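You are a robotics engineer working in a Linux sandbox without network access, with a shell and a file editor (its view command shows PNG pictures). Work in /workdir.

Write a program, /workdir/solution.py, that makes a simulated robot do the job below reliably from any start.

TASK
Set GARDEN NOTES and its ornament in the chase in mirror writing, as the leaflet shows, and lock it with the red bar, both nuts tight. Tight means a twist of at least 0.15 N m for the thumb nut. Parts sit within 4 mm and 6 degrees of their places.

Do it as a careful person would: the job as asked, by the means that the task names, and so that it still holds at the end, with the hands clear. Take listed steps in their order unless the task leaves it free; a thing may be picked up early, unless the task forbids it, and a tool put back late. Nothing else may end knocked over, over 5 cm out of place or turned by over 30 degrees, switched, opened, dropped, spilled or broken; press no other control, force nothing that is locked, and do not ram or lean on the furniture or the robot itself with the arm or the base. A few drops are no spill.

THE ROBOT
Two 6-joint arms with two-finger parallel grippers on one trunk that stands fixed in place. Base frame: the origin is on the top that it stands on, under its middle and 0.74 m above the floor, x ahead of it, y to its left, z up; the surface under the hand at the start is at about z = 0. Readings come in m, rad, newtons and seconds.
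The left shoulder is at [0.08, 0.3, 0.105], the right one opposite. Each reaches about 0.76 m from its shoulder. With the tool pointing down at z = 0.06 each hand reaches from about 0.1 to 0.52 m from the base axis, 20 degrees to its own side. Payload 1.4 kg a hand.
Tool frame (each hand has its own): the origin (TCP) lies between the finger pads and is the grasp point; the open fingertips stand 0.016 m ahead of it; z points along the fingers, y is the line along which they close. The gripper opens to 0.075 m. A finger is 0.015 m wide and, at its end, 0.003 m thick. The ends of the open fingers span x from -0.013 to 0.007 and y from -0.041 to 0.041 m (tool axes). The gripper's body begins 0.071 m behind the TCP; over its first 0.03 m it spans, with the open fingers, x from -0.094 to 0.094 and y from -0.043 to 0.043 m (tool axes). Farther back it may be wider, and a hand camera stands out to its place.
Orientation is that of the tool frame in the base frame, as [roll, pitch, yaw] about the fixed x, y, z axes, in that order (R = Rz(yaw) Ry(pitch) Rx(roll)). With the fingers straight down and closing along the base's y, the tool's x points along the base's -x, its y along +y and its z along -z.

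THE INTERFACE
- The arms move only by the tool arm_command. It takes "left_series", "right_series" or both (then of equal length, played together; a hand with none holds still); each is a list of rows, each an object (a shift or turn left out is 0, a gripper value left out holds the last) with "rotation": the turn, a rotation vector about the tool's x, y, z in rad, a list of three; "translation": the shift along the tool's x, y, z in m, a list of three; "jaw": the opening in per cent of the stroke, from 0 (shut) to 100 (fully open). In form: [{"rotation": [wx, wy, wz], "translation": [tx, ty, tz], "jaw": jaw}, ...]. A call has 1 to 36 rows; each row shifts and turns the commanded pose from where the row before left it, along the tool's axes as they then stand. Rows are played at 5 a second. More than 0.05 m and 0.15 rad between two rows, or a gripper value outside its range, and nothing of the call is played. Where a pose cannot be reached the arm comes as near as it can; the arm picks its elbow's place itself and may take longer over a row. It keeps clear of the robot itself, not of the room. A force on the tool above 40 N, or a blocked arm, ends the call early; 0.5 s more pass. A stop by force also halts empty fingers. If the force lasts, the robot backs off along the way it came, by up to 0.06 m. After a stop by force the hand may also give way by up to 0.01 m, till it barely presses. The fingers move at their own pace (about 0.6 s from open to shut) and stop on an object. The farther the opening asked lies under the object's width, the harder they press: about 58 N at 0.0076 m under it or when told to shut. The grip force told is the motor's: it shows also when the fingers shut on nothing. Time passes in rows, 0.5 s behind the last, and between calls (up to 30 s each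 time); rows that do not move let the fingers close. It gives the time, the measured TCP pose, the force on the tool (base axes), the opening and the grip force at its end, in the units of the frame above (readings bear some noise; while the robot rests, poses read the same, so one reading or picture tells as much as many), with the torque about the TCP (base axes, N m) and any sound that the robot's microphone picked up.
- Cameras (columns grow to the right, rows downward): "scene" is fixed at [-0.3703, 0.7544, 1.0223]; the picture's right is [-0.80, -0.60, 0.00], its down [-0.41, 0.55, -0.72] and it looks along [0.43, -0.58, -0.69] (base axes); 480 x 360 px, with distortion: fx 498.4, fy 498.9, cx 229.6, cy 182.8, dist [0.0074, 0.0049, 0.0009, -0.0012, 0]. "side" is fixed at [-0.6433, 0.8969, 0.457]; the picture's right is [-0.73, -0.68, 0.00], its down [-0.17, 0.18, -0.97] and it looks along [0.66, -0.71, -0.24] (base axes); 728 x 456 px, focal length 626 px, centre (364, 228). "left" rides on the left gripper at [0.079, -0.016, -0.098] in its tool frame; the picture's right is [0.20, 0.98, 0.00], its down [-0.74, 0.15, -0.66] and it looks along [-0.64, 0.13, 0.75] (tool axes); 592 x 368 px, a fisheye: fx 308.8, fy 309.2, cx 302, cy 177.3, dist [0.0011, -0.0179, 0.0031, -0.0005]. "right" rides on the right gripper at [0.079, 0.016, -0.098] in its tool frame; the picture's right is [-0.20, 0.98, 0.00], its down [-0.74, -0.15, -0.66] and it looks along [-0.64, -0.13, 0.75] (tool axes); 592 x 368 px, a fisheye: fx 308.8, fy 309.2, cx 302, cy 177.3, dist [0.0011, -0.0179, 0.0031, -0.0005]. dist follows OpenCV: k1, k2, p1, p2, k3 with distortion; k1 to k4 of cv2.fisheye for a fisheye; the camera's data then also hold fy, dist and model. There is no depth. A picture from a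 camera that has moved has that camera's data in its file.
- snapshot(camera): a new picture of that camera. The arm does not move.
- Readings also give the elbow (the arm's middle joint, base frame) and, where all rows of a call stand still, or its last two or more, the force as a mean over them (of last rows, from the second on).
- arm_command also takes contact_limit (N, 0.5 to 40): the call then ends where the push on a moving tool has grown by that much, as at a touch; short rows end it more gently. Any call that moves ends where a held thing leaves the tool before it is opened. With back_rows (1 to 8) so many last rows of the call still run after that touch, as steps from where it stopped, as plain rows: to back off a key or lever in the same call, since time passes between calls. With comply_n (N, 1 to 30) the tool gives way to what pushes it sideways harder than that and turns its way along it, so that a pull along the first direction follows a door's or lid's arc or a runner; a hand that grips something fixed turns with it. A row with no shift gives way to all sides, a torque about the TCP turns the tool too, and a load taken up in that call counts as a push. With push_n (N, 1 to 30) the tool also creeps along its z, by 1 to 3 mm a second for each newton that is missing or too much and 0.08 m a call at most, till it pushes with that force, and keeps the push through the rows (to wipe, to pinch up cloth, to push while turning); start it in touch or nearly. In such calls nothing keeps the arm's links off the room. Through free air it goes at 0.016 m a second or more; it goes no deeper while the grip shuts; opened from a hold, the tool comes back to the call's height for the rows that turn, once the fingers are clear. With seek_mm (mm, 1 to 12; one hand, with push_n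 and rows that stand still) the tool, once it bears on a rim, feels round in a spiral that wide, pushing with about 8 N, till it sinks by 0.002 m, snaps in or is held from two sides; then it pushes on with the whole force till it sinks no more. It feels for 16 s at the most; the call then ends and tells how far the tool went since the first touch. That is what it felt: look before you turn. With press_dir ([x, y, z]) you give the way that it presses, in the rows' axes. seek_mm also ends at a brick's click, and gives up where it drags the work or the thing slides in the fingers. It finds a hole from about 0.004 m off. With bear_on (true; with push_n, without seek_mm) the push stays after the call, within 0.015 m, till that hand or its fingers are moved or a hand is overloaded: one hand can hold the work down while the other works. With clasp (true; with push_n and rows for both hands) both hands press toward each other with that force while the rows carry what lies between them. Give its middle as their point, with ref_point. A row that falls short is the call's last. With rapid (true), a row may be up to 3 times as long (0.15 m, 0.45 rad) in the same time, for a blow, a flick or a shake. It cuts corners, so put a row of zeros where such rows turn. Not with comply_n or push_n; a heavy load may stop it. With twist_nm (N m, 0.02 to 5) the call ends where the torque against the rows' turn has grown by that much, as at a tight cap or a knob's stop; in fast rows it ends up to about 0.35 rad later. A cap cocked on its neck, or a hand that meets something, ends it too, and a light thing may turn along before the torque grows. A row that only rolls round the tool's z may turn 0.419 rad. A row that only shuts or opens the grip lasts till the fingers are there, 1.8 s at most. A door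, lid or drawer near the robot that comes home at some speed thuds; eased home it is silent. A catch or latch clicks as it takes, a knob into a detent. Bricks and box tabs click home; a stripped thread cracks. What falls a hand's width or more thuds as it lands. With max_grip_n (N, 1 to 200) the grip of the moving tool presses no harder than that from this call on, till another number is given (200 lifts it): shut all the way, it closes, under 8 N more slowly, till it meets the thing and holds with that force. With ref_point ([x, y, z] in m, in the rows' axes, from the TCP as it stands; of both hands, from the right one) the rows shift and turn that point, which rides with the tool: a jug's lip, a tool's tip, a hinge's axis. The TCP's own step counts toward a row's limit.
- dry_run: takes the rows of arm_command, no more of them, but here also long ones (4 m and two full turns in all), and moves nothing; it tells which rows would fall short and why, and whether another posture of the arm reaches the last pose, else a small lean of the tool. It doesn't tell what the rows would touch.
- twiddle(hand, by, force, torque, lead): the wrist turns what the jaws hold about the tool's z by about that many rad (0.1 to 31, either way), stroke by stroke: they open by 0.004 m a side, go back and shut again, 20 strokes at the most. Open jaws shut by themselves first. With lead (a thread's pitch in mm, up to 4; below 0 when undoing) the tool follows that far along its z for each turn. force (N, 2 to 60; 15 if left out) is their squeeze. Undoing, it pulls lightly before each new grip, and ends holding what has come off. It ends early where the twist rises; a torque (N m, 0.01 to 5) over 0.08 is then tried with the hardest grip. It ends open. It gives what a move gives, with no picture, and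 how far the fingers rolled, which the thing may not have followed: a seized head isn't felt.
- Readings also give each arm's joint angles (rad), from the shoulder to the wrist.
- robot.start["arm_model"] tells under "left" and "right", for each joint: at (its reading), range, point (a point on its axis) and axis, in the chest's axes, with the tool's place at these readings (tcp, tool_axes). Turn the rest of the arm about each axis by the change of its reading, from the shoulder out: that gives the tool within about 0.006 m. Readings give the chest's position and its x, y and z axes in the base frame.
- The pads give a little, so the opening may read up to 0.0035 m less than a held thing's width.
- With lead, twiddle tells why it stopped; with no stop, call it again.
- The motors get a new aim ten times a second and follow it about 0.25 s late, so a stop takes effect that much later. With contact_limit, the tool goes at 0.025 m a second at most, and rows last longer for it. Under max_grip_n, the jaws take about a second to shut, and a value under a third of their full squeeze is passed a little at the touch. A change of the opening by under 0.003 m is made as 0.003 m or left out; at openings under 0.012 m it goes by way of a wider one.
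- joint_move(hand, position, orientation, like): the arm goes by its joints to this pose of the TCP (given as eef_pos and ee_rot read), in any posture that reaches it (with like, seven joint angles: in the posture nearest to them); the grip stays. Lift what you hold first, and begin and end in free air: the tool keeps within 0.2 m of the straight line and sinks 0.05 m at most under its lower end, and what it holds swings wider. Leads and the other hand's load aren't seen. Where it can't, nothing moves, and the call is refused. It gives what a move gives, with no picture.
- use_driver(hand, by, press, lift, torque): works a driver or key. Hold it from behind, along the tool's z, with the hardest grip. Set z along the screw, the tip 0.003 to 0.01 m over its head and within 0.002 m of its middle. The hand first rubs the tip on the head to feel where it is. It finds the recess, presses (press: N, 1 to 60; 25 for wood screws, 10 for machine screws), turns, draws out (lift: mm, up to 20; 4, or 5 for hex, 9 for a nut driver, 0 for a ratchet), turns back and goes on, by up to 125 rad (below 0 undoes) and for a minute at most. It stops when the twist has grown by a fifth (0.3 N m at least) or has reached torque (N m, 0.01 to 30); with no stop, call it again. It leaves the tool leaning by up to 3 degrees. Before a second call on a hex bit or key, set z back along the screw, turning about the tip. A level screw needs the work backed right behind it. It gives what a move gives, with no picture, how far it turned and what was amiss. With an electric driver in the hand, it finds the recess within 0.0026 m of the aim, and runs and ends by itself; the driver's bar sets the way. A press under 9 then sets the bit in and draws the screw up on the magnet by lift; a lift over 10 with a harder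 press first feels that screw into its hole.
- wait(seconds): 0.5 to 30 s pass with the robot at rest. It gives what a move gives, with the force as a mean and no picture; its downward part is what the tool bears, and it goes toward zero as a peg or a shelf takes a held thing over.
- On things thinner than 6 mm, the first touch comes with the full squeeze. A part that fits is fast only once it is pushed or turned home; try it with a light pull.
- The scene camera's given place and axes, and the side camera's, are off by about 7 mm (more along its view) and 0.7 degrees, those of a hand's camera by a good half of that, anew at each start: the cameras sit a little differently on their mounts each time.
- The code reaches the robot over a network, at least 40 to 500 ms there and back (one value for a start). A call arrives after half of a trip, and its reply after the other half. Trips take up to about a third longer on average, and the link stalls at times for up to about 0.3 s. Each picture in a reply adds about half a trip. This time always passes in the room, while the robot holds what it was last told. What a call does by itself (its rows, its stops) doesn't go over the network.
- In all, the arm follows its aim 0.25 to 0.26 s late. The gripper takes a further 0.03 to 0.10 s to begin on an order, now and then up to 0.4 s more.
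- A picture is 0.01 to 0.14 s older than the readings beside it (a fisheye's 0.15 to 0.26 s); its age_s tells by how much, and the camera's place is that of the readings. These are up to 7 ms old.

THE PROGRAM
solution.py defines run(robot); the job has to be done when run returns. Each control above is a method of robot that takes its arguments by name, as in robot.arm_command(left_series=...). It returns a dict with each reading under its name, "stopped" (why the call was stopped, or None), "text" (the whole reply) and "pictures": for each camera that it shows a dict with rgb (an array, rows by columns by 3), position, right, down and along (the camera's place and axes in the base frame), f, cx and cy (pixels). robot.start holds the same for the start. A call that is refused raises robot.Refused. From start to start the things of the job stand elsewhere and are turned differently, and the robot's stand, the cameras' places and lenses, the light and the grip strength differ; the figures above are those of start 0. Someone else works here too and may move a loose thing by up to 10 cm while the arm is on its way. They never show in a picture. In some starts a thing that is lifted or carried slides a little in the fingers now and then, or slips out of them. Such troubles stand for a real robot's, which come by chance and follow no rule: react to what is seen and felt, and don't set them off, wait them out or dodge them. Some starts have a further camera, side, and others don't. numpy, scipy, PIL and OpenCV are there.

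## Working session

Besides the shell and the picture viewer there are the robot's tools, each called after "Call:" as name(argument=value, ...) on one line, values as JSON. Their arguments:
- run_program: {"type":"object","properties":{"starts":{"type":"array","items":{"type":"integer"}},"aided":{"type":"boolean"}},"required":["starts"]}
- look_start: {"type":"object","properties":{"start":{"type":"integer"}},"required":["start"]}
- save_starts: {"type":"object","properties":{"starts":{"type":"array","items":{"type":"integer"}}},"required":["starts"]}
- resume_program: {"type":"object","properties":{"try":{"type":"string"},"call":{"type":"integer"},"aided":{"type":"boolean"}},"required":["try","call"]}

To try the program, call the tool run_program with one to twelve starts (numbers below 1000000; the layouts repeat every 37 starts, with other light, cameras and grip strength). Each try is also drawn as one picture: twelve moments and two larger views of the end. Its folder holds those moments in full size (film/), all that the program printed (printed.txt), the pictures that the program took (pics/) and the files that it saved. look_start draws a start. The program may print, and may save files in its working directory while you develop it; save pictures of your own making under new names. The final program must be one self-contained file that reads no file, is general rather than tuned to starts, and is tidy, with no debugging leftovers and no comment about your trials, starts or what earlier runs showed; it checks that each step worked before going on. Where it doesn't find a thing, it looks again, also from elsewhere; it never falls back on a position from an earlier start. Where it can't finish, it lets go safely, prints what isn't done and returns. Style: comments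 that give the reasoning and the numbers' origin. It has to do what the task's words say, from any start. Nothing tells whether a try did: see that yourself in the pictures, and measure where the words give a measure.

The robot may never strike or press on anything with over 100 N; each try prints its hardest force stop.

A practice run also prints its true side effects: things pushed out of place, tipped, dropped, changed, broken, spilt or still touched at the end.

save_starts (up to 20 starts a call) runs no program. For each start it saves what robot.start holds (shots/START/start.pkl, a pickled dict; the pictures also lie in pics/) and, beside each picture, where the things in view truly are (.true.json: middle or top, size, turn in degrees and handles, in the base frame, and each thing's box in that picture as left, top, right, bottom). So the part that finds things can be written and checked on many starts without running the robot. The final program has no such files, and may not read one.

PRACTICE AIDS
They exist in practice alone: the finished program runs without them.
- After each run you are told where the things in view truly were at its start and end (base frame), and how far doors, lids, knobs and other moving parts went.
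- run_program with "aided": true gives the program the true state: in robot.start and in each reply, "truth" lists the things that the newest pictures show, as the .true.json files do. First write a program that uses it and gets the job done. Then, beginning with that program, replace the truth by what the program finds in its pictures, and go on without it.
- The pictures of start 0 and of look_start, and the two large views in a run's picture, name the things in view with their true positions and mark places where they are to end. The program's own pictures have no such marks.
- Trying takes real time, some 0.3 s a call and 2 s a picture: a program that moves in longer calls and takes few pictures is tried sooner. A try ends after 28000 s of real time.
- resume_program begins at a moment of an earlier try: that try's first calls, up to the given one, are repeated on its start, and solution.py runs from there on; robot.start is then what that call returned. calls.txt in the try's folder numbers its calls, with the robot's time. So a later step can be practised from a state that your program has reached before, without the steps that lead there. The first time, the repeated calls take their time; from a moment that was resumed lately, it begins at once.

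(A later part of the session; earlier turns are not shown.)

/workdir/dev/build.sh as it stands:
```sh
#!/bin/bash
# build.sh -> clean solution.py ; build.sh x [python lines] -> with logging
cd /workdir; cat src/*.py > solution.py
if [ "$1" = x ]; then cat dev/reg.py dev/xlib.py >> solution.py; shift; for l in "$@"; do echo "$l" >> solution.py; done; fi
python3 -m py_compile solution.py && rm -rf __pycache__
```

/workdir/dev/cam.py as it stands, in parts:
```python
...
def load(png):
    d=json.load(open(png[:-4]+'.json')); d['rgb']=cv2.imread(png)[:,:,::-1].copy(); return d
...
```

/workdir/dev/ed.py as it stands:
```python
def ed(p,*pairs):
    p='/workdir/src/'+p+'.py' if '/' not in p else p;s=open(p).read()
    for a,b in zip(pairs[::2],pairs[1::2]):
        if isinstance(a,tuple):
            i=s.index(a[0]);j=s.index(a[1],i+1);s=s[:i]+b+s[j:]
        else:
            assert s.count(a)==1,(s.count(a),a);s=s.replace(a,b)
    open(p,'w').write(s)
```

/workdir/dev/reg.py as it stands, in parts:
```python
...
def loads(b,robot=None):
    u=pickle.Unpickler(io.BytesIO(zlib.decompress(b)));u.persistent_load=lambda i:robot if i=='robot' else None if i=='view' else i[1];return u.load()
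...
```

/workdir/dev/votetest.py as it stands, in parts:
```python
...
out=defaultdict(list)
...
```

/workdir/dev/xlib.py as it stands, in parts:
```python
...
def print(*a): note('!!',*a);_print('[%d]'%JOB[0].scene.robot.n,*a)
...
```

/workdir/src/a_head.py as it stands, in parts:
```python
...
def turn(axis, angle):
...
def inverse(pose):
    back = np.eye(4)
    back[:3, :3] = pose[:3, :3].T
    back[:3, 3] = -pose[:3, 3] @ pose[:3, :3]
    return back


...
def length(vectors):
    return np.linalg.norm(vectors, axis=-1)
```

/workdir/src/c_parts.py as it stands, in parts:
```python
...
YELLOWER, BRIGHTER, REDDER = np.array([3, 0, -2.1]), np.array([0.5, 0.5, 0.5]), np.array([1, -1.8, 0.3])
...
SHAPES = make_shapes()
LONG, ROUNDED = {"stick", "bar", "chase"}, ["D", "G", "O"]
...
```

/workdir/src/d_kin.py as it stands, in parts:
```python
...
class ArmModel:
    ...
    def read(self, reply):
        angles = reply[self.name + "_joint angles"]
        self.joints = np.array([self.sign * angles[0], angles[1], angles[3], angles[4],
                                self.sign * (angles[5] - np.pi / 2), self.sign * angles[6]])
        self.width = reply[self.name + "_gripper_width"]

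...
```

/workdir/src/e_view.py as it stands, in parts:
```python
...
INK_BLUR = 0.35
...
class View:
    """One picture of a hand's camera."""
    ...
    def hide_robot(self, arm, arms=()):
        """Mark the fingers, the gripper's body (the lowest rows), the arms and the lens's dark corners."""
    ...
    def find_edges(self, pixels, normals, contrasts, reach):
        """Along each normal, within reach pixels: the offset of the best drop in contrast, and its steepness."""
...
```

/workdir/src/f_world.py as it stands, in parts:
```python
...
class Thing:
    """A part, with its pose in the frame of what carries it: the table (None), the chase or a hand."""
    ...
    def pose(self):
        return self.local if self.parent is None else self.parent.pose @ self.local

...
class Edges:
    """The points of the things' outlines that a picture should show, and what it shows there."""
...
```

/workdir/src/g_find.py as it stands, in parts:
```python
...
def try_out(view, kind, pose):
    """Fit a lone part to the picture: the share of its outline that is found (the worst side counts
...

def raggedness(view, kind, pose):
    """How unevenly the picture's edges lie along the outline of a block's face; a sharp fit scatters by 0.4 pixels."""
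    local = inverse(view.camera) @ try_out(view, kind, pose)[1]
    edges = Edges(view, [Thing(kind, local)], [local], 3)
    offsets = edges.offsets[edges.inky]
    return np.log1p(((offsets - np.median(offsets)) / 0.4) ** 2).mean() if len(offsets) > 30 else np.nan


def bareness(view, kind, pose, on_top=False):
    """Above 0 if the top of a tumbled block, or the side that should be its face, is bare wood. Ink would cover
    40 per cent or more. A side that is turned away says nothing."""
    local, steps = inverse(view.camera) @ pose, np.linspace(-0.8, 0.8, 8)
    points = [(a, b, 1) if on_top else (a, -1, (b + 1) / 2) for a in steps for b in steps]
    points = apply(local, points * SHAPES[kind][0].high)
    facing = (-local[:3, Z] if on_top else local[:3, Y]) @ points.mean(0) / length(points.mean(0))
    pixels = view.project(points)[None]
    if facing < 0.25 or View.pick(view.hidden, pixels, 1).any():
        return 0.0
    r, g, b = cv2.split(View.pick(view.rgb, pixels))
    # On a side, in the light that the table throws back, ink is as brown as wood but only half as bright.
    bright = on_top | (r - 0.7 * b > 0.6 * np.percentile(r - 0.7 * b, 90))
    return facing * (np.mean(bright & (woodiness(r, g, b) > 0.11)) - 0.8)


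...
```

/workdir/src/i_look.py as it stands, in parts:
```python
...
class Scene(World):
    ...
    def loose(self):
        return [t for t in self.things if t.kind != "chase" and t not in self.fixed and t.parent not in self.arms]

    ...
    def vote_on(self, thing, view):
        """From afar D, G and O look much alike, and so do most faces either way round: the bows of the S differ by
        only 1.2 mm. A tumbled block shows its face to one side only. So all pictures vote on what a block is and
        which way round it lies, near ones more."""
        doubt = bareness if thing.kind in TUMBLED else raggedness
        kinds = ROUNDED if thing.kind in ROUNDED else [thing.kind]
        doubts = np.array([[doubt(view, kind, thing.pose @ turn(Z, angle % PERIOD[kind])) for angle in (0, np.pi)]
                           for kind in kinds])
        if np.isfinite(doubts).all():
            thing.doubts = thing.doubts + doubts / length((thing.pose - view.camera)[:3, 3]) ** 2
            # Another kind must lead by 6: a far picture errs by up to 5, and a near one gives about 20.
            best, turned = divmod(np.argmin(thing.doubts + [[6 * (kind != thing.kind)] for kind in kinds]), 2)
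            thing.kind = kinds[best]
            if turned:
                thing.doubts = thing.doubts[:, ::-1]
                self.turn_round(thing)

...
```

```bash
cd /workdir && cat > /tmp/t7.py <<'EOF'
exec(open('/workdir/dev/S.py').read())
Thing.end_fit=0.0
from multiprocessing import Pool
FAM={'S':'S','leaf':'leaf','D':'r','G':'r','O':'r','E':'E','R':'R','A':'A','T':'T'}
def fit(v,kind,pose):
    local=inverse(v.camera)@try_out(v,kind,pose)[1]
    e=Edges(v,[Thing(kind,local)],[local],3);k=e.inky
    o2,s2=v.find_edges(e.pixels[k],e.normals[k],np.tile(-BRIGHTER,(k.sum(),1)),3) if k.any() else (e.offsets[k],)*2
    return dict(off=e.offsets[k],o2=o2,s2=s2,n=e.normals[k],px=e.pixels[k],N=len(SHAPES[kind][1].outline))
def one(run):
    tracks=[];done=[]
    f=open(f'/workdir/runs/{run}/looks.pkl','rb')
    while True:
        try: r=pickle.load(f)
        except (EOFError,pickle.UnpicklingError): break
        b=loads(r['before'],None);a=loads(r['after'],None);arm=a.arms[r['h']=='left'];v=None
        # tracks follow things by place; a track ends when its block is taken
        for t in a.loose():
            if t.kind not in FAM or not t.confirmed: continue
            tr=[x for x in tracks if x['fam']==FAM[t.kind] and length((x['pose']-t.pose)[:3,3])<0.02 and abs(x['pose'][:3,0]@t.pose[:3,0])>.95]
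            if tr: tr=tr[0]
            else: tr=dict(fam=FAM[t.kind],views=[],run=run);tracks.append(tr)
            if 'pose' in tr and tr['pose'][:3,0]@t.pose[:3,0]<0: tr['flip']=not tr.get('flip',False)
            tr['pose'],tr['kind']=t.pose,t.kind
            dist=length((t.pose-arm.pose@arm.mount)[:3,3])
            if tr['fam'] in 'ERAT' and r['n']%3: continue
            if v is None:
                pic=dict(r['pic']);pic['rgb']=cv2.imdecode(pic['rgb'],1);v=View(pic);v.hide_robot(arm,a.arms);v.camera=arm.pose@arm.mount;v.ink_blur=INK_BLUR-arm.errors[arm.BLUR];v.rgb/=np.median(arm.casts or [np.ones(3)],0).astype(np.float32)
            ks=ROUNDED if tr['fam']=='r' else [t.kind]
            tr['views'].append(dict(n=r['n'],dist=dist,c=t.parent is not None,flip=tr.get('flip',False),h={(k,j):fit(v,k,t.pose@turn(Z,j*np.pi)) for k in ks for j in ((0,) if k=='O' else (0,1))}))
    return tracks
runs=[os.path.basename(p) for p in sorted(glob.glob('/workdir/runs/03[3-8]_start*')) if os.path.exists(p+'/looks.pkl')]
with Pool(2) as p: res=sum(p.map(one,runs,1),[])
pickle.dump(res,open('/tmp/tracks.pkl','wb'));print(len(res))
EOF
time python /tmp/t7.py
```

```text
805
real	1m34.606s
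user	2m50.537s
sys	0m8.714s
```

```bash
cd /workdir && cat > /tmp/t8.py <<'EOF'
exec(open('/workdir/dev/S.py').read())
tracks=[t for t in pickle.load(open('/tmp/tracks.pkl','rb')) if any(v['dist']<.22 and len(next(iter(v['h'].values()))['off'])>40 for v in t['views'])]
def rho(r): return np.log1p((r/.4)**2).mean()
def col(h): return rho(h['off']-np.median(h['off']))
def resid(h,key,rot=True,it=4):
    o,n=h[key],h['n'];d=h['px']-h['px'].mean(0)
    A=np.c_[n,np.ones(len(o)),n[:,0]*d[:,1]-n[:,1]*d[:,0]][:,:3+rot];r=o-np.median(o)
    for _ in range(it):
        w=1/np.hypot(1,r/.4);r=o-A@np.linalg.lstsq(A*w[:,None],o*w,rcond=None)[0]
    return r
def lum(h): return rho(resid(h,'o2'))
def ev(name,f,share):
    print('==',name,share)
    for fam in ('S','leaf','r','E','R','A','T'):
        near=[];far=[];sums=[];ksum=[];kfar=[];knear=[];none=0
        for t in tracks:
            if t['fam']!=fam: continue
            tot=0;kt=0;cnt=0
            for v in t['views']:
                if any(len(h['off'])<=max(30,share*h['N']) for h in v['h'].values()): continue
                d={k:f(h)/v['dist']**2 for k,h in v['h'].items()};j=int(v['flip']!=t.get('flip',False)) if t['kind']!='O' else 0
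                own=d[t['kind'],j];cnt+=v['dist']<.22
                if t['kind']!='O':
                    x=d[t['kind'],1-j]-own;tot+=x;(near if v['dist']<.22 else far).append(x)
                if fam=='r':
                    x=min(y for k,y in d.items() if k[0]!=t['kind'])-own;kt+=x;(knear if v['dist']<.22 else kfar).append(x)
            none+=cnt==0
            if t['kind']!='O' and cnt: sums.append(tot)
            if cnt: ksum.append(kt)
        print('%4s none%2d'%(fam,none),'near',np.percentile(near,[0,3,50]),'far',np.percentile(far,[0,3,50]),'sums',np.sort(sums)[:3],np.round(np.median(sums)),*(('\n     kind near',np.percentile(knear,[0,3,50]),'far',np.percentile(kfar,[0,3,50]),'sums',np.sort(ksum)[:3]) if fam=='r' else ()))
ev('now',col,0)
ev('lum',lum,.6)
ev('both',lambda h:(lum(h)+col(h))/2,.6)
ev('both',lambda h:(lum(h)+col(h))/2,.5)
EOF
python /tmp/t8.py
```

```text
== now 0
   S none 0 near [-10.   -5.6   8.1] far [-2.5 -1.5  1.1] sums [-13.4  -4.   -2.7] 15.0
leaf none 0 near [ 2.   4.2 19.8] far [-5.5 -1.7  1.4] sums [4.2 5.5 8.9] 28.0
   r none 0 near [ 9.5 13.7 30.1] far [-4.1 -0.5  6.7] sums [17.3 18.4 19.5] 66.0 
     kind near [-3.1  1.3 15.7] far [-7.1 -1.6  2.5] sums [-3.1 -1.   0.4]
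   E none 0 near [ 9.1 11.1 24.3] far [-0.5  0.5  5.7] sums [ 9.1 10.3 10.8] 35.0
   R none 0 near [18.1 23.9 40. ] far [-0.2 -0.1  6.7] sums [23.5 26.2 32.1] 53.0
   A none 0 near [29.9 35.9 55.8] far [ 2.3  4.8 15.1] sums [35.7 47.2 47.4] 90.0
   T none 0 near [10.9 15.1 35.4] far [-0.3  2.8 12.8] sums [12.4 15.8 17.7] 49.0
== lum 0.6
   S none 0 near [-2.   3.5 10.4] far [-1.4 -0.1  1.5] sums [1.3 4.4 5. ] 21.0
leaf none 0 near [ 3.8  8.9 26.5] far [-1.2 -0.1  2.8] sums [12.7 17.2 17.4] 36.0
   r none 0 near [-2.1  8.7 27.7] far [-0.5  1.6  8. ] sums [-2.1 -1.5 -1.2] 52.0 
     kind near [-3.4  2.9 16.1] far [-5.8  0.2  3.9] sums [-3.4  1.7  2. ]
   E none 0 near [-2.   1.3 26.9] far [0.1 2.  7.8] sums [-0.4  1.   3.5] 38.0
   R none 1 near [15.2 20.  37.4] far [ 0.3  1.7 10. ] sums [15.2 18.  24.1] 49.0
   A none 0 near [29.8 34.6 51.1] far [ 2.2  5.4 15. ] sums [29.8 35.5 37.5] 82.0
   T none 1 near [20.1 22.4 35.7] far [ 2.7  4.5 11.1] sums [22.1 23.2 26.8] 52.0
== both 0.6
   S none 0 near [0.7 3.5 8.9] far [-1.5 -0.1  1.4] sums [3.5 3.5 3.9] 17.0
leaf none 0 near [ 5.   9.5 22.4] far [-2.1 -0.2  2. ] sums [13.2 13.5 15.5] 32.0
   r none 0 near [ 8.1 15.5 28.6] far [-0.2  1.2  7.9] sums [ 8.1 13.1 14.7] 56.0 
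     kind near [-0.2  5.6 16.5] far [-2.6  0.2  3.7] sums [2.2 3.6 4.8]
   E none 0 near [ 4.7 14.2 24.9] far [0.3 1.8 6.7] sums [ 8.4 16.6 17.8] 35.0
   R none 1 near [20.1 27.  38.7] far [0. 1. 9.] sums [25.1 28.6 30.2] 48.0
   A none 0 near [38.9 40.2 51.7] far [ 3.8  5.  15.2] sums [39.  42.7 42.8] 87.0
   T none 1 near [19.5 21.5 35.1] far [ 2.1  3.7 12.4] sums [19.5 20.5 25.1] 50.0
== both 0.5
   S none 0 near [-4.8  2.3  8.8] far [-1.5 -0.1  1.4] sums [3.5 3.5 3.9] 18.0
leaf none 0 near [ 4.4  8.  22.3] far [-2.1 -0.3  2. ] sums [13.2 13.5 15.5] 32.0
   r none 0 near [ 8.1 14.9 28.3] far [-1.3  0.5  7.2] sums [ 8.1 13.1 14.7] 57.0 
     kind near [-0.2  5.7 16.4] far [-2.6 -0.1  3.4] sums [2.2 3.6 4.8]
   E none 0 near [ 4.7 14.2 24.9] far [0.3 1.8 6.7] sums [ 8.4 16.6 17.8] 35.0
   R none 0 near [20.1 27.3 38.9] far [0.  1.1 8.9] sums [25.1 28.6 30.2] 50.0
   A none 0 near [38.9 40.3 52.1] far [ 3.8  5.1 15. ] sums [39.  42.7 42.8] 88.0
   T none 0 near [19.5 21.7 35.3] far [ 2.1  3.9 12.7] sums [19.5 20.5 25.1] 54.0
```

```bash
cd /workdir && cat > /tmp/e.py <<'EOF'
exec(open('/workdir/dev/ed.py').read())
ed('g_find', ('def raggedness(', 'def bareness('), '''def raggedness(view, kind, pose):
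    """How unevenly the picture's edges lie along the outline of a block's face; a sharp fit scatters by 0.4 pixels.

    Edges of brightness are sharper than those of colour, but gloss can hide them, so both count. Half a face may
    fit either way round, so it says nothing."""
    local = inverse(view.camera) @ try_out(view, kind, pose)[1]
    edges = Edges(view, [Thing(kind, local)], [local], 3)
    pixels, normals, by_colour = (a[edges.inky] for a in (edges.pixels, edges.normals, edges.offsets))
    if len(pixels) <= 0.6 * len(SHAPES[kind][1].outline):
        return np.nan
    by_brightness = view.find_edges(pixels, normals, np.tile(-BRIGHTER, (len(pixels), 1)), 3)[0]
    # Shadows and blur move those edges, so what a shift, a turn or a bolder stroke explains is taken out.
    rows = np.c_[normals, (normals[:, ::-1] * (pixels - pixels.mean(0))) @ [1, -1], np.ones(len(pixels))]
    rest = by_brightness - np.median(by_brightness)
    for _ in range(4):
        weights = 1 / np.hypot(1, rest / 0.4)
        rest = by_brightness - rows @ np.linalg.lstsq(rows * weights[:, None], by_brightness * weights, rcond=None)[0]
    return np.log1p((np.r_[rest, by_colour - np.median(by_colour)] / 0.4) ** 2).mean()


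''')
ed('i_look', '''            # Another kind must lead by 6: a far picture errs by up to 5, and a near one gives about 20.
            best, turned = divmod(np.argmin(thing.doubts + [[6 * (kind != thing.kind)] for kind in kinds]), 2)
''','''            # Another kind must lead by 4: a far picture errs by up to 3, and a near one gives about 16.
            best, turned = divmod(np.argmin(thing.doubts + [[4 * (kind != thing.kind)] for kind in kinds]), 2)
''')
EOF
python /tmp/e.py; python -W error dev/votetest.py 037_start271 035_start256 035_start262 038_start278 | cut -c1-140
```

```text
T 0 5 turn [24.2 24.9 31.8 36.6] kind 
T 0.17 18 turn [15.7 18.5 22.7 39.2] kind 
T 0.25 40 turn [ 2.4  5.  13.  19.5] kind 
A 0 4 turn [47.5 49.2 57.5 75.8] kind 
A 0.17 8 turn [39.7 44.5 50.1 59.8] kind 
A 0.25 36 turn [ 0.6 12.3 18.8 28.3] kind 
leaf 0 2 turn [17.8 19.1 24.2 30.6] kind 
leaf 0.17 15 turn [ 5.8 13.6 21.5 29.9] kind 
leaf 0.25 27 turn [-0.4  0.4  1.9  6.5] kind 
E 0 9 turn [22.3 25.1 29.9 41.5] kind 
E 0.17 27 turn [ 8.  13.6 22.6 30.9] kind 
E 0.25 85 turn [-1.   2.6  6.3 12.4] kind 
D 0 2 turn [26.3 27.6 33.  39.8] kind [25.1 25.7 28.1 31. ]
D 0.17 8 turn [16.8 17.3 34.2 41.5] kind [ 8.1  9.  19.7 29.5]
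D 0.25 14 turn [ 4.5  5.   7.  15.9] kind [ 2.3  2.8  4.5 13.4]
N 0 8 turn [0. 0. 0. 0.] kind 
N 0.17 29 turn [0. 0. 0. 0.] kind 
N 0.25 70 turn [0. 0. 0. 0.] kind 
R 0 5 turn [21.6 25.  37.6 45.7] kind 
R 0.17 19 turn [15.2 25.9 35.6 56. ] kind 
R 0.25 18 turn [ 1.   3.3  6.4 18.7] kind 
G 0 1 turn [35.6 35.6 35.6 35.6] kind [16.5 16.5 16.5 16.5]
G 0.17 15 turn [ 8.1 11.2 22.  35.9] kind [ 1.5  4.   9.7 23.1]
G 0.25 23 turn [ 0.1  1.8  6.  11.6] kind [-1.8  0.4  3.   6.4]
S 0 4 turn [ 6.9  7.5 10.2 11.8] kind 
S 0.17 12 turn [-6.9 -2.6  4.5 11.8] kind 
S 0.25 29 turn [-1.1 -0.6  0.7  4.5] kind 
O 0 4 turn [0. 0. 0. 0.] kind [13.3 14.7 18.4 25.5]
O 0.17 13 turn [0. 0. 0. 0.] kind [ 2.2  4.2  7.7 19.1]
O 0.25 52 turn [0. 0. 0. 0.] kind [ 0.7  1.5  3.3 11. ]Exception ignored in: <_io.FileIO name='/workdir/dev/S.py' mode='rb' closefd=True>
Traceback (most recent call last):
  File "/workdir/dev/votetest.py", line 2, in <module>
    exec(open('/workdir/dev/S.py').read())
ResourceWarning: unclosed file <_io.TextIOWrapper name='/workdir/dev/S.py' mode='r' encoding='UTF-8'>
Exception ignored in: <_io.FileIO name='/workdir/src/a_head.py' mode='rb' closefd=True>
Traceback (most recent call last):
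  File "<string>", line 3, in <module>
ResourceWarning: unclosed file <_io.TextIOWrapper name='/workdir/src/a_head.py' mode='r' encoding='UTF-8'>
Exception ignored in: <_io.FileIO name='/workdir/src/b_glyphs.py' mode='rb' closefd=True>
Traceback (most recent call last):
  File "<string>", line 3, in <module>
ResourceWarning: unclosed file <_io.TextIOWrapper name='/workdir/src/b_glyphs.py' mode='r' encoding='UTF-8'>
Exception ignored in: <_io.FileIO name='/workdir/src/c_parts.py' mode='rb' closefd=True>
Traceback (most recent call last):
  File "<string>", line 3, in <module>
ResourceWarning: unclosed file <_io.TextIOWrapper name='/workdir/src/c_parts.py' mode='r' encoding='UTF-8'>
Exception ignored in: <_io.FileIO name='/workdir/src/d_kin.py' mode='rb' closefd=True>
Traceback (most recent call last):
  File "<string>", line 3, in <module>
ResourceWarning: unclosed file <_io.TextIOWrapper name='/workdir/src/d_kin.py' mode='r' encoding='UTF-8'>
Exception ignored in: <_io.FileIO name='/workdir/src/e_view.py' mode='rb' closefd=True>
Traceback (most recent call last):
  File "<string>", line 3, in <module>
ResourceWarning: unclosed file <_io.TextIOWrapper name='/workdir/src/e_view.py' mode='r' encoding='UTF-8'>
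Exception ignored in: <_io.FileIO name='/workdir/src/f_world.py' mode='rb' closefd=True>
Traceback (most recent call last):
  File "<string>", line 3, in <module>
ResourceWarning: unclosed file <_io.TextIOWrapper name='/workdir/src/f_world.py' mode='r' encoding='UTF-8'>
Exception ignored in: <_io.FileIO name='/workdir/src/g_find.py' mode='rb' closefd=True>
Traceback (most recent call last):
  File "<string>", line 3, in <module>
ResourceWarning: unclosed file <_io.TextIOWrapper name='/workdir/src/g_find.py' mode='r' encoding='UTF-8'>
Exception ignored in: <_io.FileIO name='/workdir/src/h_move.py' mode='rb' closefd=True>
Traceback (most recent call last):
  File "<string>", line 3, in <module>
ResourceWarning: unclosed file <_io.TextIOWrapper name='/workdir/src/h_move.py' mode='r' encoding='UTF-8'>
Exception ignored in: <_io.FileIO name='/workdir/src/i_look.py' mode='rb' closefd=True>
Traceback (most recent call last):
  File "<string>", line 3, in <module>
ResourceWarning: unclosed file <_io.TextIOWrapper name='/workdir/src/i_look.py' mode='r' encoding='UTF-8'>
Exception ignored in: <_io.FileIO name='/workdir/src/j_plan.py' mode='rb' closefd=True>
Traceback (most recent call last):
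  File "<string>", line 3, in <module>
ResourceWarning: unclosed file <_io.TextIOWrapper name='/workdir/src/j_plan.py' mode='r' encoding='UTF-8'>
Exception ignored in: <_io.FileIO name='/workdir/src/k_hand.py' mode='rb' closefd=True>
Traceback (most recent call last):
  File "<string>", line 3, in <module>
ResourceWarning: unclosed file <_io.TextIOWrapper name='/workdir/src/k_hand.py' mode='r' encoding='UTF-8'>
Exception ignored in: <_io.FileIO name='/workdir/src/l_job.py' mode='rb' closefd=True>
Traceback (most recent call last):
  File "<string>", line 3, in <module>
ResourceWarning: unclosed file <_io.TextIOWrapper name='/workdir/src/l_job.py' mode='r' encoding='UTF-8'>
Exception ignored in: <_io.FileIO name='/workdir/dev/reg.py' mode='rb' closefd=True>
Traceback (most recent call last):
  File "<string>", line 3, in <module>
ResourceWarning: unclosed file <_io.TextIOWrapper name='/workdir/dev/reg.py' mode='r' encoding='UTF-8'>
Exception ignored in: <_io.FileIO name='/workdir/runs/037_start271/looks.pkl' mode='rb' closefd=True>
Traceback (most recent call last):
  File "/workdir/dev/votetest.py", line 8, in <module>
    for r in recs(run):
ResourceWarning: unclosed file <_io.BufferedReader name='/workdir/runs/037_start271/looks.pkl'>
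Exception ignored in: <_io.FileIO name='/workdir/runs/035_start256/looks.pkl' mode='rb' closefd=True>
Traceback (most recent call last):
  File "/workdir/dev/votetest.py", line 8, in <module>
    for r in recs(run):
ResourceWarning: unclosed file <_io.BufferedReader name='/workdir/runs/035_start256/looks.pkl'>
Exception ignored in: <_io.FileIO name='/workdir/runs/035_start262/looks.pkl' mode='rb' closefd=True>
Traceback (most recent call last):
  File "/workdir/dev/votetest.py", line 8, in <module>
    for r in recs(run):
ResourceWarning: unclosed file <_io.BufferedReader name='/workdir/runs/035_start262/looks.pkl'>
Exception ignored in: <_io.FileIO name='/workdir/runs/038_start278/looks.pkl' mode='rb' closefd=True>
Traceback (most recent call last):
  File "/workdir/dev/votetest.py", line 8, in <module>
    for r in recs(run):
ResourceWarning: unclosed file <_io.BufferedReader name='/workdir/runs/038_start278/looks.pkl'>
```

```bash
cd /workdir && cat src/a_head.py src/h_move.py | cut -c1-140
```

```text
"""Set GARDEN NOTES and its leaf in the chase in mirror writing and lock it with the red bar.

The hands lie centimetres and degrees from where they are read, while a row of type has 2 mm of play.
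So every hand picture is matched against models of the parts, and one filter learns from it both where
the parts are and how each arm errs. The last millimetre is left to the walls and the neighbours.

Lengths are in m and angles in rad, except in tables marked mm. A pose is a 4 x 4 matrix.
"""
import functools
import itertools
from collections import Counter, namedtuple

import cv2
import numpy as np
from scipy.spatial.transform import Rotation

MM = 1e-3
DEG = np.pi / 180
X, Y, Z = range(3)


class Trouble(Exception):
    """A step has not worked."""


# ---------------------------------------------------------------- poses

def shift(x=0.0, y=0.0, z=0.0):
    pose = np.eye(4)
    pose[:3, 3] = x, y, z
    return pose


def turn(axis, angle):
    pose = np.eye(4)
    i, j = (axis + 1) % 3, (axis + 2) % 3
    pose[i, i] = pose[j, j] = np.cos(angle)
    pose[j, i] = np.sin(angle)
    pose[i, j] = -pose[j, i]
    return pose


def pose_of(step):
    """The pose for a shift and a rotation vector."""
    pose = shift(*step[:3])
    pose[:3, :3] = cv2.Rodrigues(np.array(step[3:], float))[0]
    return pose


def step_of(pose):
    """The shift and the rotation vector of a pose."""
    return np.r_[pose[:3, 3], Rotation.from_matrix(pose[:3, :3]).as_rotvec()]


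def inverse(pose):
    back = np.eye(4)
    back[:3, :3] = pose[:3, :3].T
    back[:3, 3] = -pose[:3, 3] @ pose[:3, :3]
    return back


def apply(pose, points):
    return points @ pose[:3, :3].T + pose[:3, 3]


def yaw_of(pose):
    return np.arctan2(pose[1, 0], pose[0, 0])


def level(pose, height):
    """The pose of a part that is let go there and comes to lie flat."""
    return shift(*pose[:2, 3], height) @ turn(Z, yaw_of(pose))


def wrap(angle, period=2 * np.pi):
    return (angle + period / 2) % period - period / 2


def length(vectors):
    return np.linalg.norm(vectors, axis=-1)


# ---------------------------------------------------------------- moving

# How far each joint rests from its aim through friction, as its readings show.
DEAD_BAND = np.array([2.5, 6, 5, 9.5, 6.5, 10]) * 1e-3


def line(start, end, pace, least):
    """Poses from start to end in steps of at most pace, and of 3.5 rad for each metre of it; more than least of them."""
    step = step_of(inverse(start) @ end)
    count = int(max(length(step[:3]) / pace, length(step[3:]) / 3.5 / pace, least)) + 1
    return [start @ pose_of(step * (i + 1) / count) for i in range(count)]


def raised(pose, height):
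    return shift(z=height) @ pose


class Arm(ArmModel):
    """Moves a hand to true poses."""

    def __init__(self, name, robot):
        super().__init__(name)
        self.robot, self.reply, self.held, self.grip = robot, robot.start, None, None
        self.read(robot.start)
        self.aim, self.trim = self.motor_pose(self.joints), np.zeros(6)
        self.other, self.idled, self.casts, self.barred = None, True, [], []

    def motor_pose(self, joints):
        return self.foot @ chain(joints)[-1]

    def take_in(self, reply):
        """While one hand is commanded, the other's commanded pose sinks to its measured one."""
        self.reply, self.other.idled = reply, True
        self.read(reply)
        self.other.read(reply)

    def reset_aim(self):
        """Rows count from the commanded pose, which a stop, falling short or idling leave unknown; so set it anew."""
        self.aim, self.idled = self.motor_pose(self.joints), False
        try:
            self.take_in(self.robot.joint_move(
                hand=self.name, position=self.aim[:3, 3].tolist(), like=list(self.reply[self.name + "_joint angles"]),
                orientation=Rotation.from_matrix(self.aim[:3, :3]).as_euler("xyz").tolist()))
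        except self.robot.Refused as refusal:
            print("The aim could not be set anew:", refusal)

    def play(self, aims=(), jaw=None, rest=0, **options):
        """Send the motors through these poses, one to a row. True if they stopped early, as the options ask."""
        aims = list(aims)
        aims += [aims[-1] if aims else self.aim] * rest
        for first in range(0, len(aims), 36):
            rows = []
            for aim in aims[first:first + 36]:
                step = step_of(inverse(self.aim) @ aim)
                rows.append({"translation": step[:3].tolist(), "rotation": step[3:].tolist()})
                self.aim = aim
            if jaw is not None:
                rows[0]["jaw"] = float(np.clip(jaw / STROKE * 100, 0, 100))
            try:
                self.take_in(self.robot.arm_command(**{self.name + "_series": rows}, **options))
            except self.robot.Refused as refusal:
                self.idled = True
                raise Trouble(str(refusal)) from None
            stopped = self.reply["stopped"]
            if stopped or "push_n" in options or "out of reach" in self.reply["text"]:
                self.reset_aim()
            if self.held and not self.holds(self.grip):
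                raise Trouble(f"the {self.held.kind} has slipped")
            if stopped and not options:
                raise Trouble(stopped)
            if stopped:
                return True
        return False

    def holds(self, grip):
        """The pads give by up to 3.5 mm."""
        return -0.004 < self.width - grip.span < 0.002

    def aims_for(self, postures, pace):
        if self.idled:
            self.reset_aim()
        aims, before = [self.aim], self.joints
        for joints in postures:
            # The joints that bear the arm trail their aims unequally, so at speed the hand sinks off its way.
            rows = np.abs(joints - before)[1:4].max() / 0.12
            aims += line(aims[-1], self.motor_pose(joints + self.trim), pace, rows)
            before = joints
        return aims[1:]

    def reach(self, tool):
        joints = self.joints_for(tool)
        if leeway(joints).min() < -0.01:
            raise Trouble(f"the {self.name} hand can't reach there")
        return joints

    def glide(self, *tools, pace=0.02, **options):
        """Go straight from one true pose to the next."""
        return self.play(self.aims_for(map(self.reach, tools), pace), **options)

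    def shake(self, tool, strength=1.8):
        """Go there and shake the joints ever less, so that friction leaves them near their aims."""
        joints = self.reach(tool)
        shakes = [joints + DEAD_BAND * size * (-1) ** i for i, size in enumerate(np.linspace(strength, 0.8, 6))]
        self.play(self.aims_for([joints, *shakes, joints], 0.02))

    def settle(self, tool, within=0.0015, tries=4):
        """In free air: the joints stick about 1 mm off at random, so shake again till the hand is near enough."""
        for _ in range(tries):
            self.shake(tool)
            error = length((self.pose - tool)[:3, 3] * [1, 1, 0.7])
            self.trim = 0.9 * self.trim + 0.3 * (self.reach(tool) - self.joints)
            # That is more than friction and sag explain, so the commanded pose is not where it is thought to be.
            if error > 0.006 or np.abs(self.trim).max() > 0.015:
                self.trim = np.zeros(6)
                self.reset_aim()
            if error < within:
                return
        if error > 0.005:
            self.barred.append(tool)
            raise Trouble(f"the {self.name} hand stays {error / MM:.0f} mm short")

    def descend(self, tool, within=0.0025):
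        """Go down gently, each joint aimed ahead by what friction holds it back. Returns how high it is held up, if at all.

        Friction alone can stop the move once; what stops it twice is in the way."""
        for limit in (7, 10):
            joints = self.reach(tool)
            ahead = np.clip((joints - self.joints) / 2, -DEAD_BAND, DEAD_BAND)
            stopped = self.play(self.aims_for([self.joints + ahead, joints + ahead], 0.005), contact_limit=limit)
            if not stopped or (self.pose - tool)[Z, 3] < within:
                return 0
        return (self.pose - tool)[Z, 3]

    def lower(self, tool, within=0.0025):
        if high := self.descend(tool, within):
            raise Trouble(f"something is in the way, {high / MM:.0f} mm too high")

    def rise(self, height):
        """Go straight up, as far as the joints allow."""
        joints = np.clip(self.joints_for(raised(self.pose, height)), LOWEST, HIGHEST)
        self.play(self.aims_for([joints], 0.012), rest=1)

    def posture_over(self, tool, points):
        """The posture nearest to a pose. A joint at its limit lets the hand sink, so it is aimed higher till the
        lowest of these points on it is where it should be."""
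        lowest = apply(tool, points)[:, Z].min()
        for _ in range(8):
            joints = np.clip(self.joints_for(tool), LOWEST + 0.02, HIGHEST - 0.02)
            sag = lowest - apply(self.tool_at(joints), points)[:, Z].min()
            if sag < 0.002:
                break
            tool = raised(tool, 1.3 * sag)
        return joints

    def arc(self, tool, points, dip, bow, begin, end):
        """Postures on a way round the arm's foot to this pose, with what the hand holds kept level.

        The way runs 10 mm higher than its ends, drawn in by dip and bowed to the left by bow. The hand turns
        between the shares begin and end."""
        ends = []
        for pose in (self.pose, tool):
            x, y, z = pose[:3, 3] - self.foot[:3, 3]
            heading, yaw = np.arctan2(y, x), np.arctan2(-pose[0, 1], pose[1, 1])
            lean = step_of(turn(Z, -yaw) @ pose @ DOWN)[3:]
            ends.append(np.r_[np.hypot(x, y), heading, z, wrap(yaw - heading), lean])
        change = np.abs(ends[1] - ends[0])
        way = change[0] + 2 * abs(dip) + 0.3 * change[1] + 2 * bow
        count = int(max(way, change[2], (change[1] + length(change[3:]) / (end - begin)) / 3.5) / 0.035) + 3
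        postures = []
        for share in np.linspace(0, 1, count + 1)[1:]:
            radius, heading, z = (ends[0] + (ends[1] - ends[0]) * share)[:3]
            roll, *lean = (ends[0] + (ends[1] - ends[0]) * np.interp(share, (begin, end), (0, 1)))[3:]
            bulge = min(1, 3.5 * share, 3.5 - 3.5 * share)
            radius -= min(dip * bulge, max(0, radius - 0.2))
            heading += bow * bulge / radius
            z += 0.01 * (share < 1)
            pose = self.foot @ turn(Z, heading) @ shift(radius, 0, z) @ turn(Z, roll) @ pose_of([0, 0, 0, *lean]) @ DOWN
            postures.append(self.posture_over(pose, points))
        return postures
```

```bash
cd /workdir && for f in $(grep -l "slipped" runs/0[23]*/printed.txt); do echo "$(dirname $f | cut -c6-) $(grep -o '[A-Za-z]* has slipped' $f | cut -d' ' -f1 | tr '\n' ' ') -> $(tail -1 $f | cut -c1-60)"; done; ls runs | grep -c "^0[23]"
```

```text
020_start0 E  -> [157] Not done: E, D, R, A, G, stick, leaf, S, E, T, O, N, s
021_start49 nut nut  -> [1206] Not done: nut
024_start170 stick  -> [723] The forme is set and locked.
025_start198 R  -> [1528] Not done: nut
025_start199 nut  -> [694] The forme is set and locked.
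025_start202 E T  -> [673] The forme is set and locked.
026_start204 stick  -> [448] stick: something is in the way, 10 mm too high
029_start210 stick  -> [650] The forme is set and locked.
029_start213 nut  -> [613] The forme is set and locked.
031_start212 stick S  -> dev cap
032_start225 face  -> dev cap
032_start227 O face  -> [289] Not done: stick, N, E, D, R, A, G, stick, leaf, S, E, 
033_start237 nut  -> [623] The forme is set and locked.
034_start247 nut  -> [685] The forme is set and locked.
034_start253 stick  -> [612] The forme is set and locked.
035_start255 A E  -> [822] Not done: D, R, A, G, stick, leaf, S, E, T, O, N, stic
035_start261 S  -> [839] The forme is set and locked.
035_start262 bar  -> [664] The forme is set and locked.
038_start272 E  -> [611] The forme is set and locked.
038_start276 bar  -> [719] The forme is set and locked.
038_start281 O  -> [641] The forme is set and locked.
038_start283 nut  -> [640] The forme is set and locked.
136
```

```bash
cd /workdir && dev/build.sh x 'CAP=5400' && python dev/unused.py | head -8
```

```text
arg woodiness g
arg redness b
arg hollowness r
arg hollowness b
def kind_of
def tpose
def resume
def persistent_id
```

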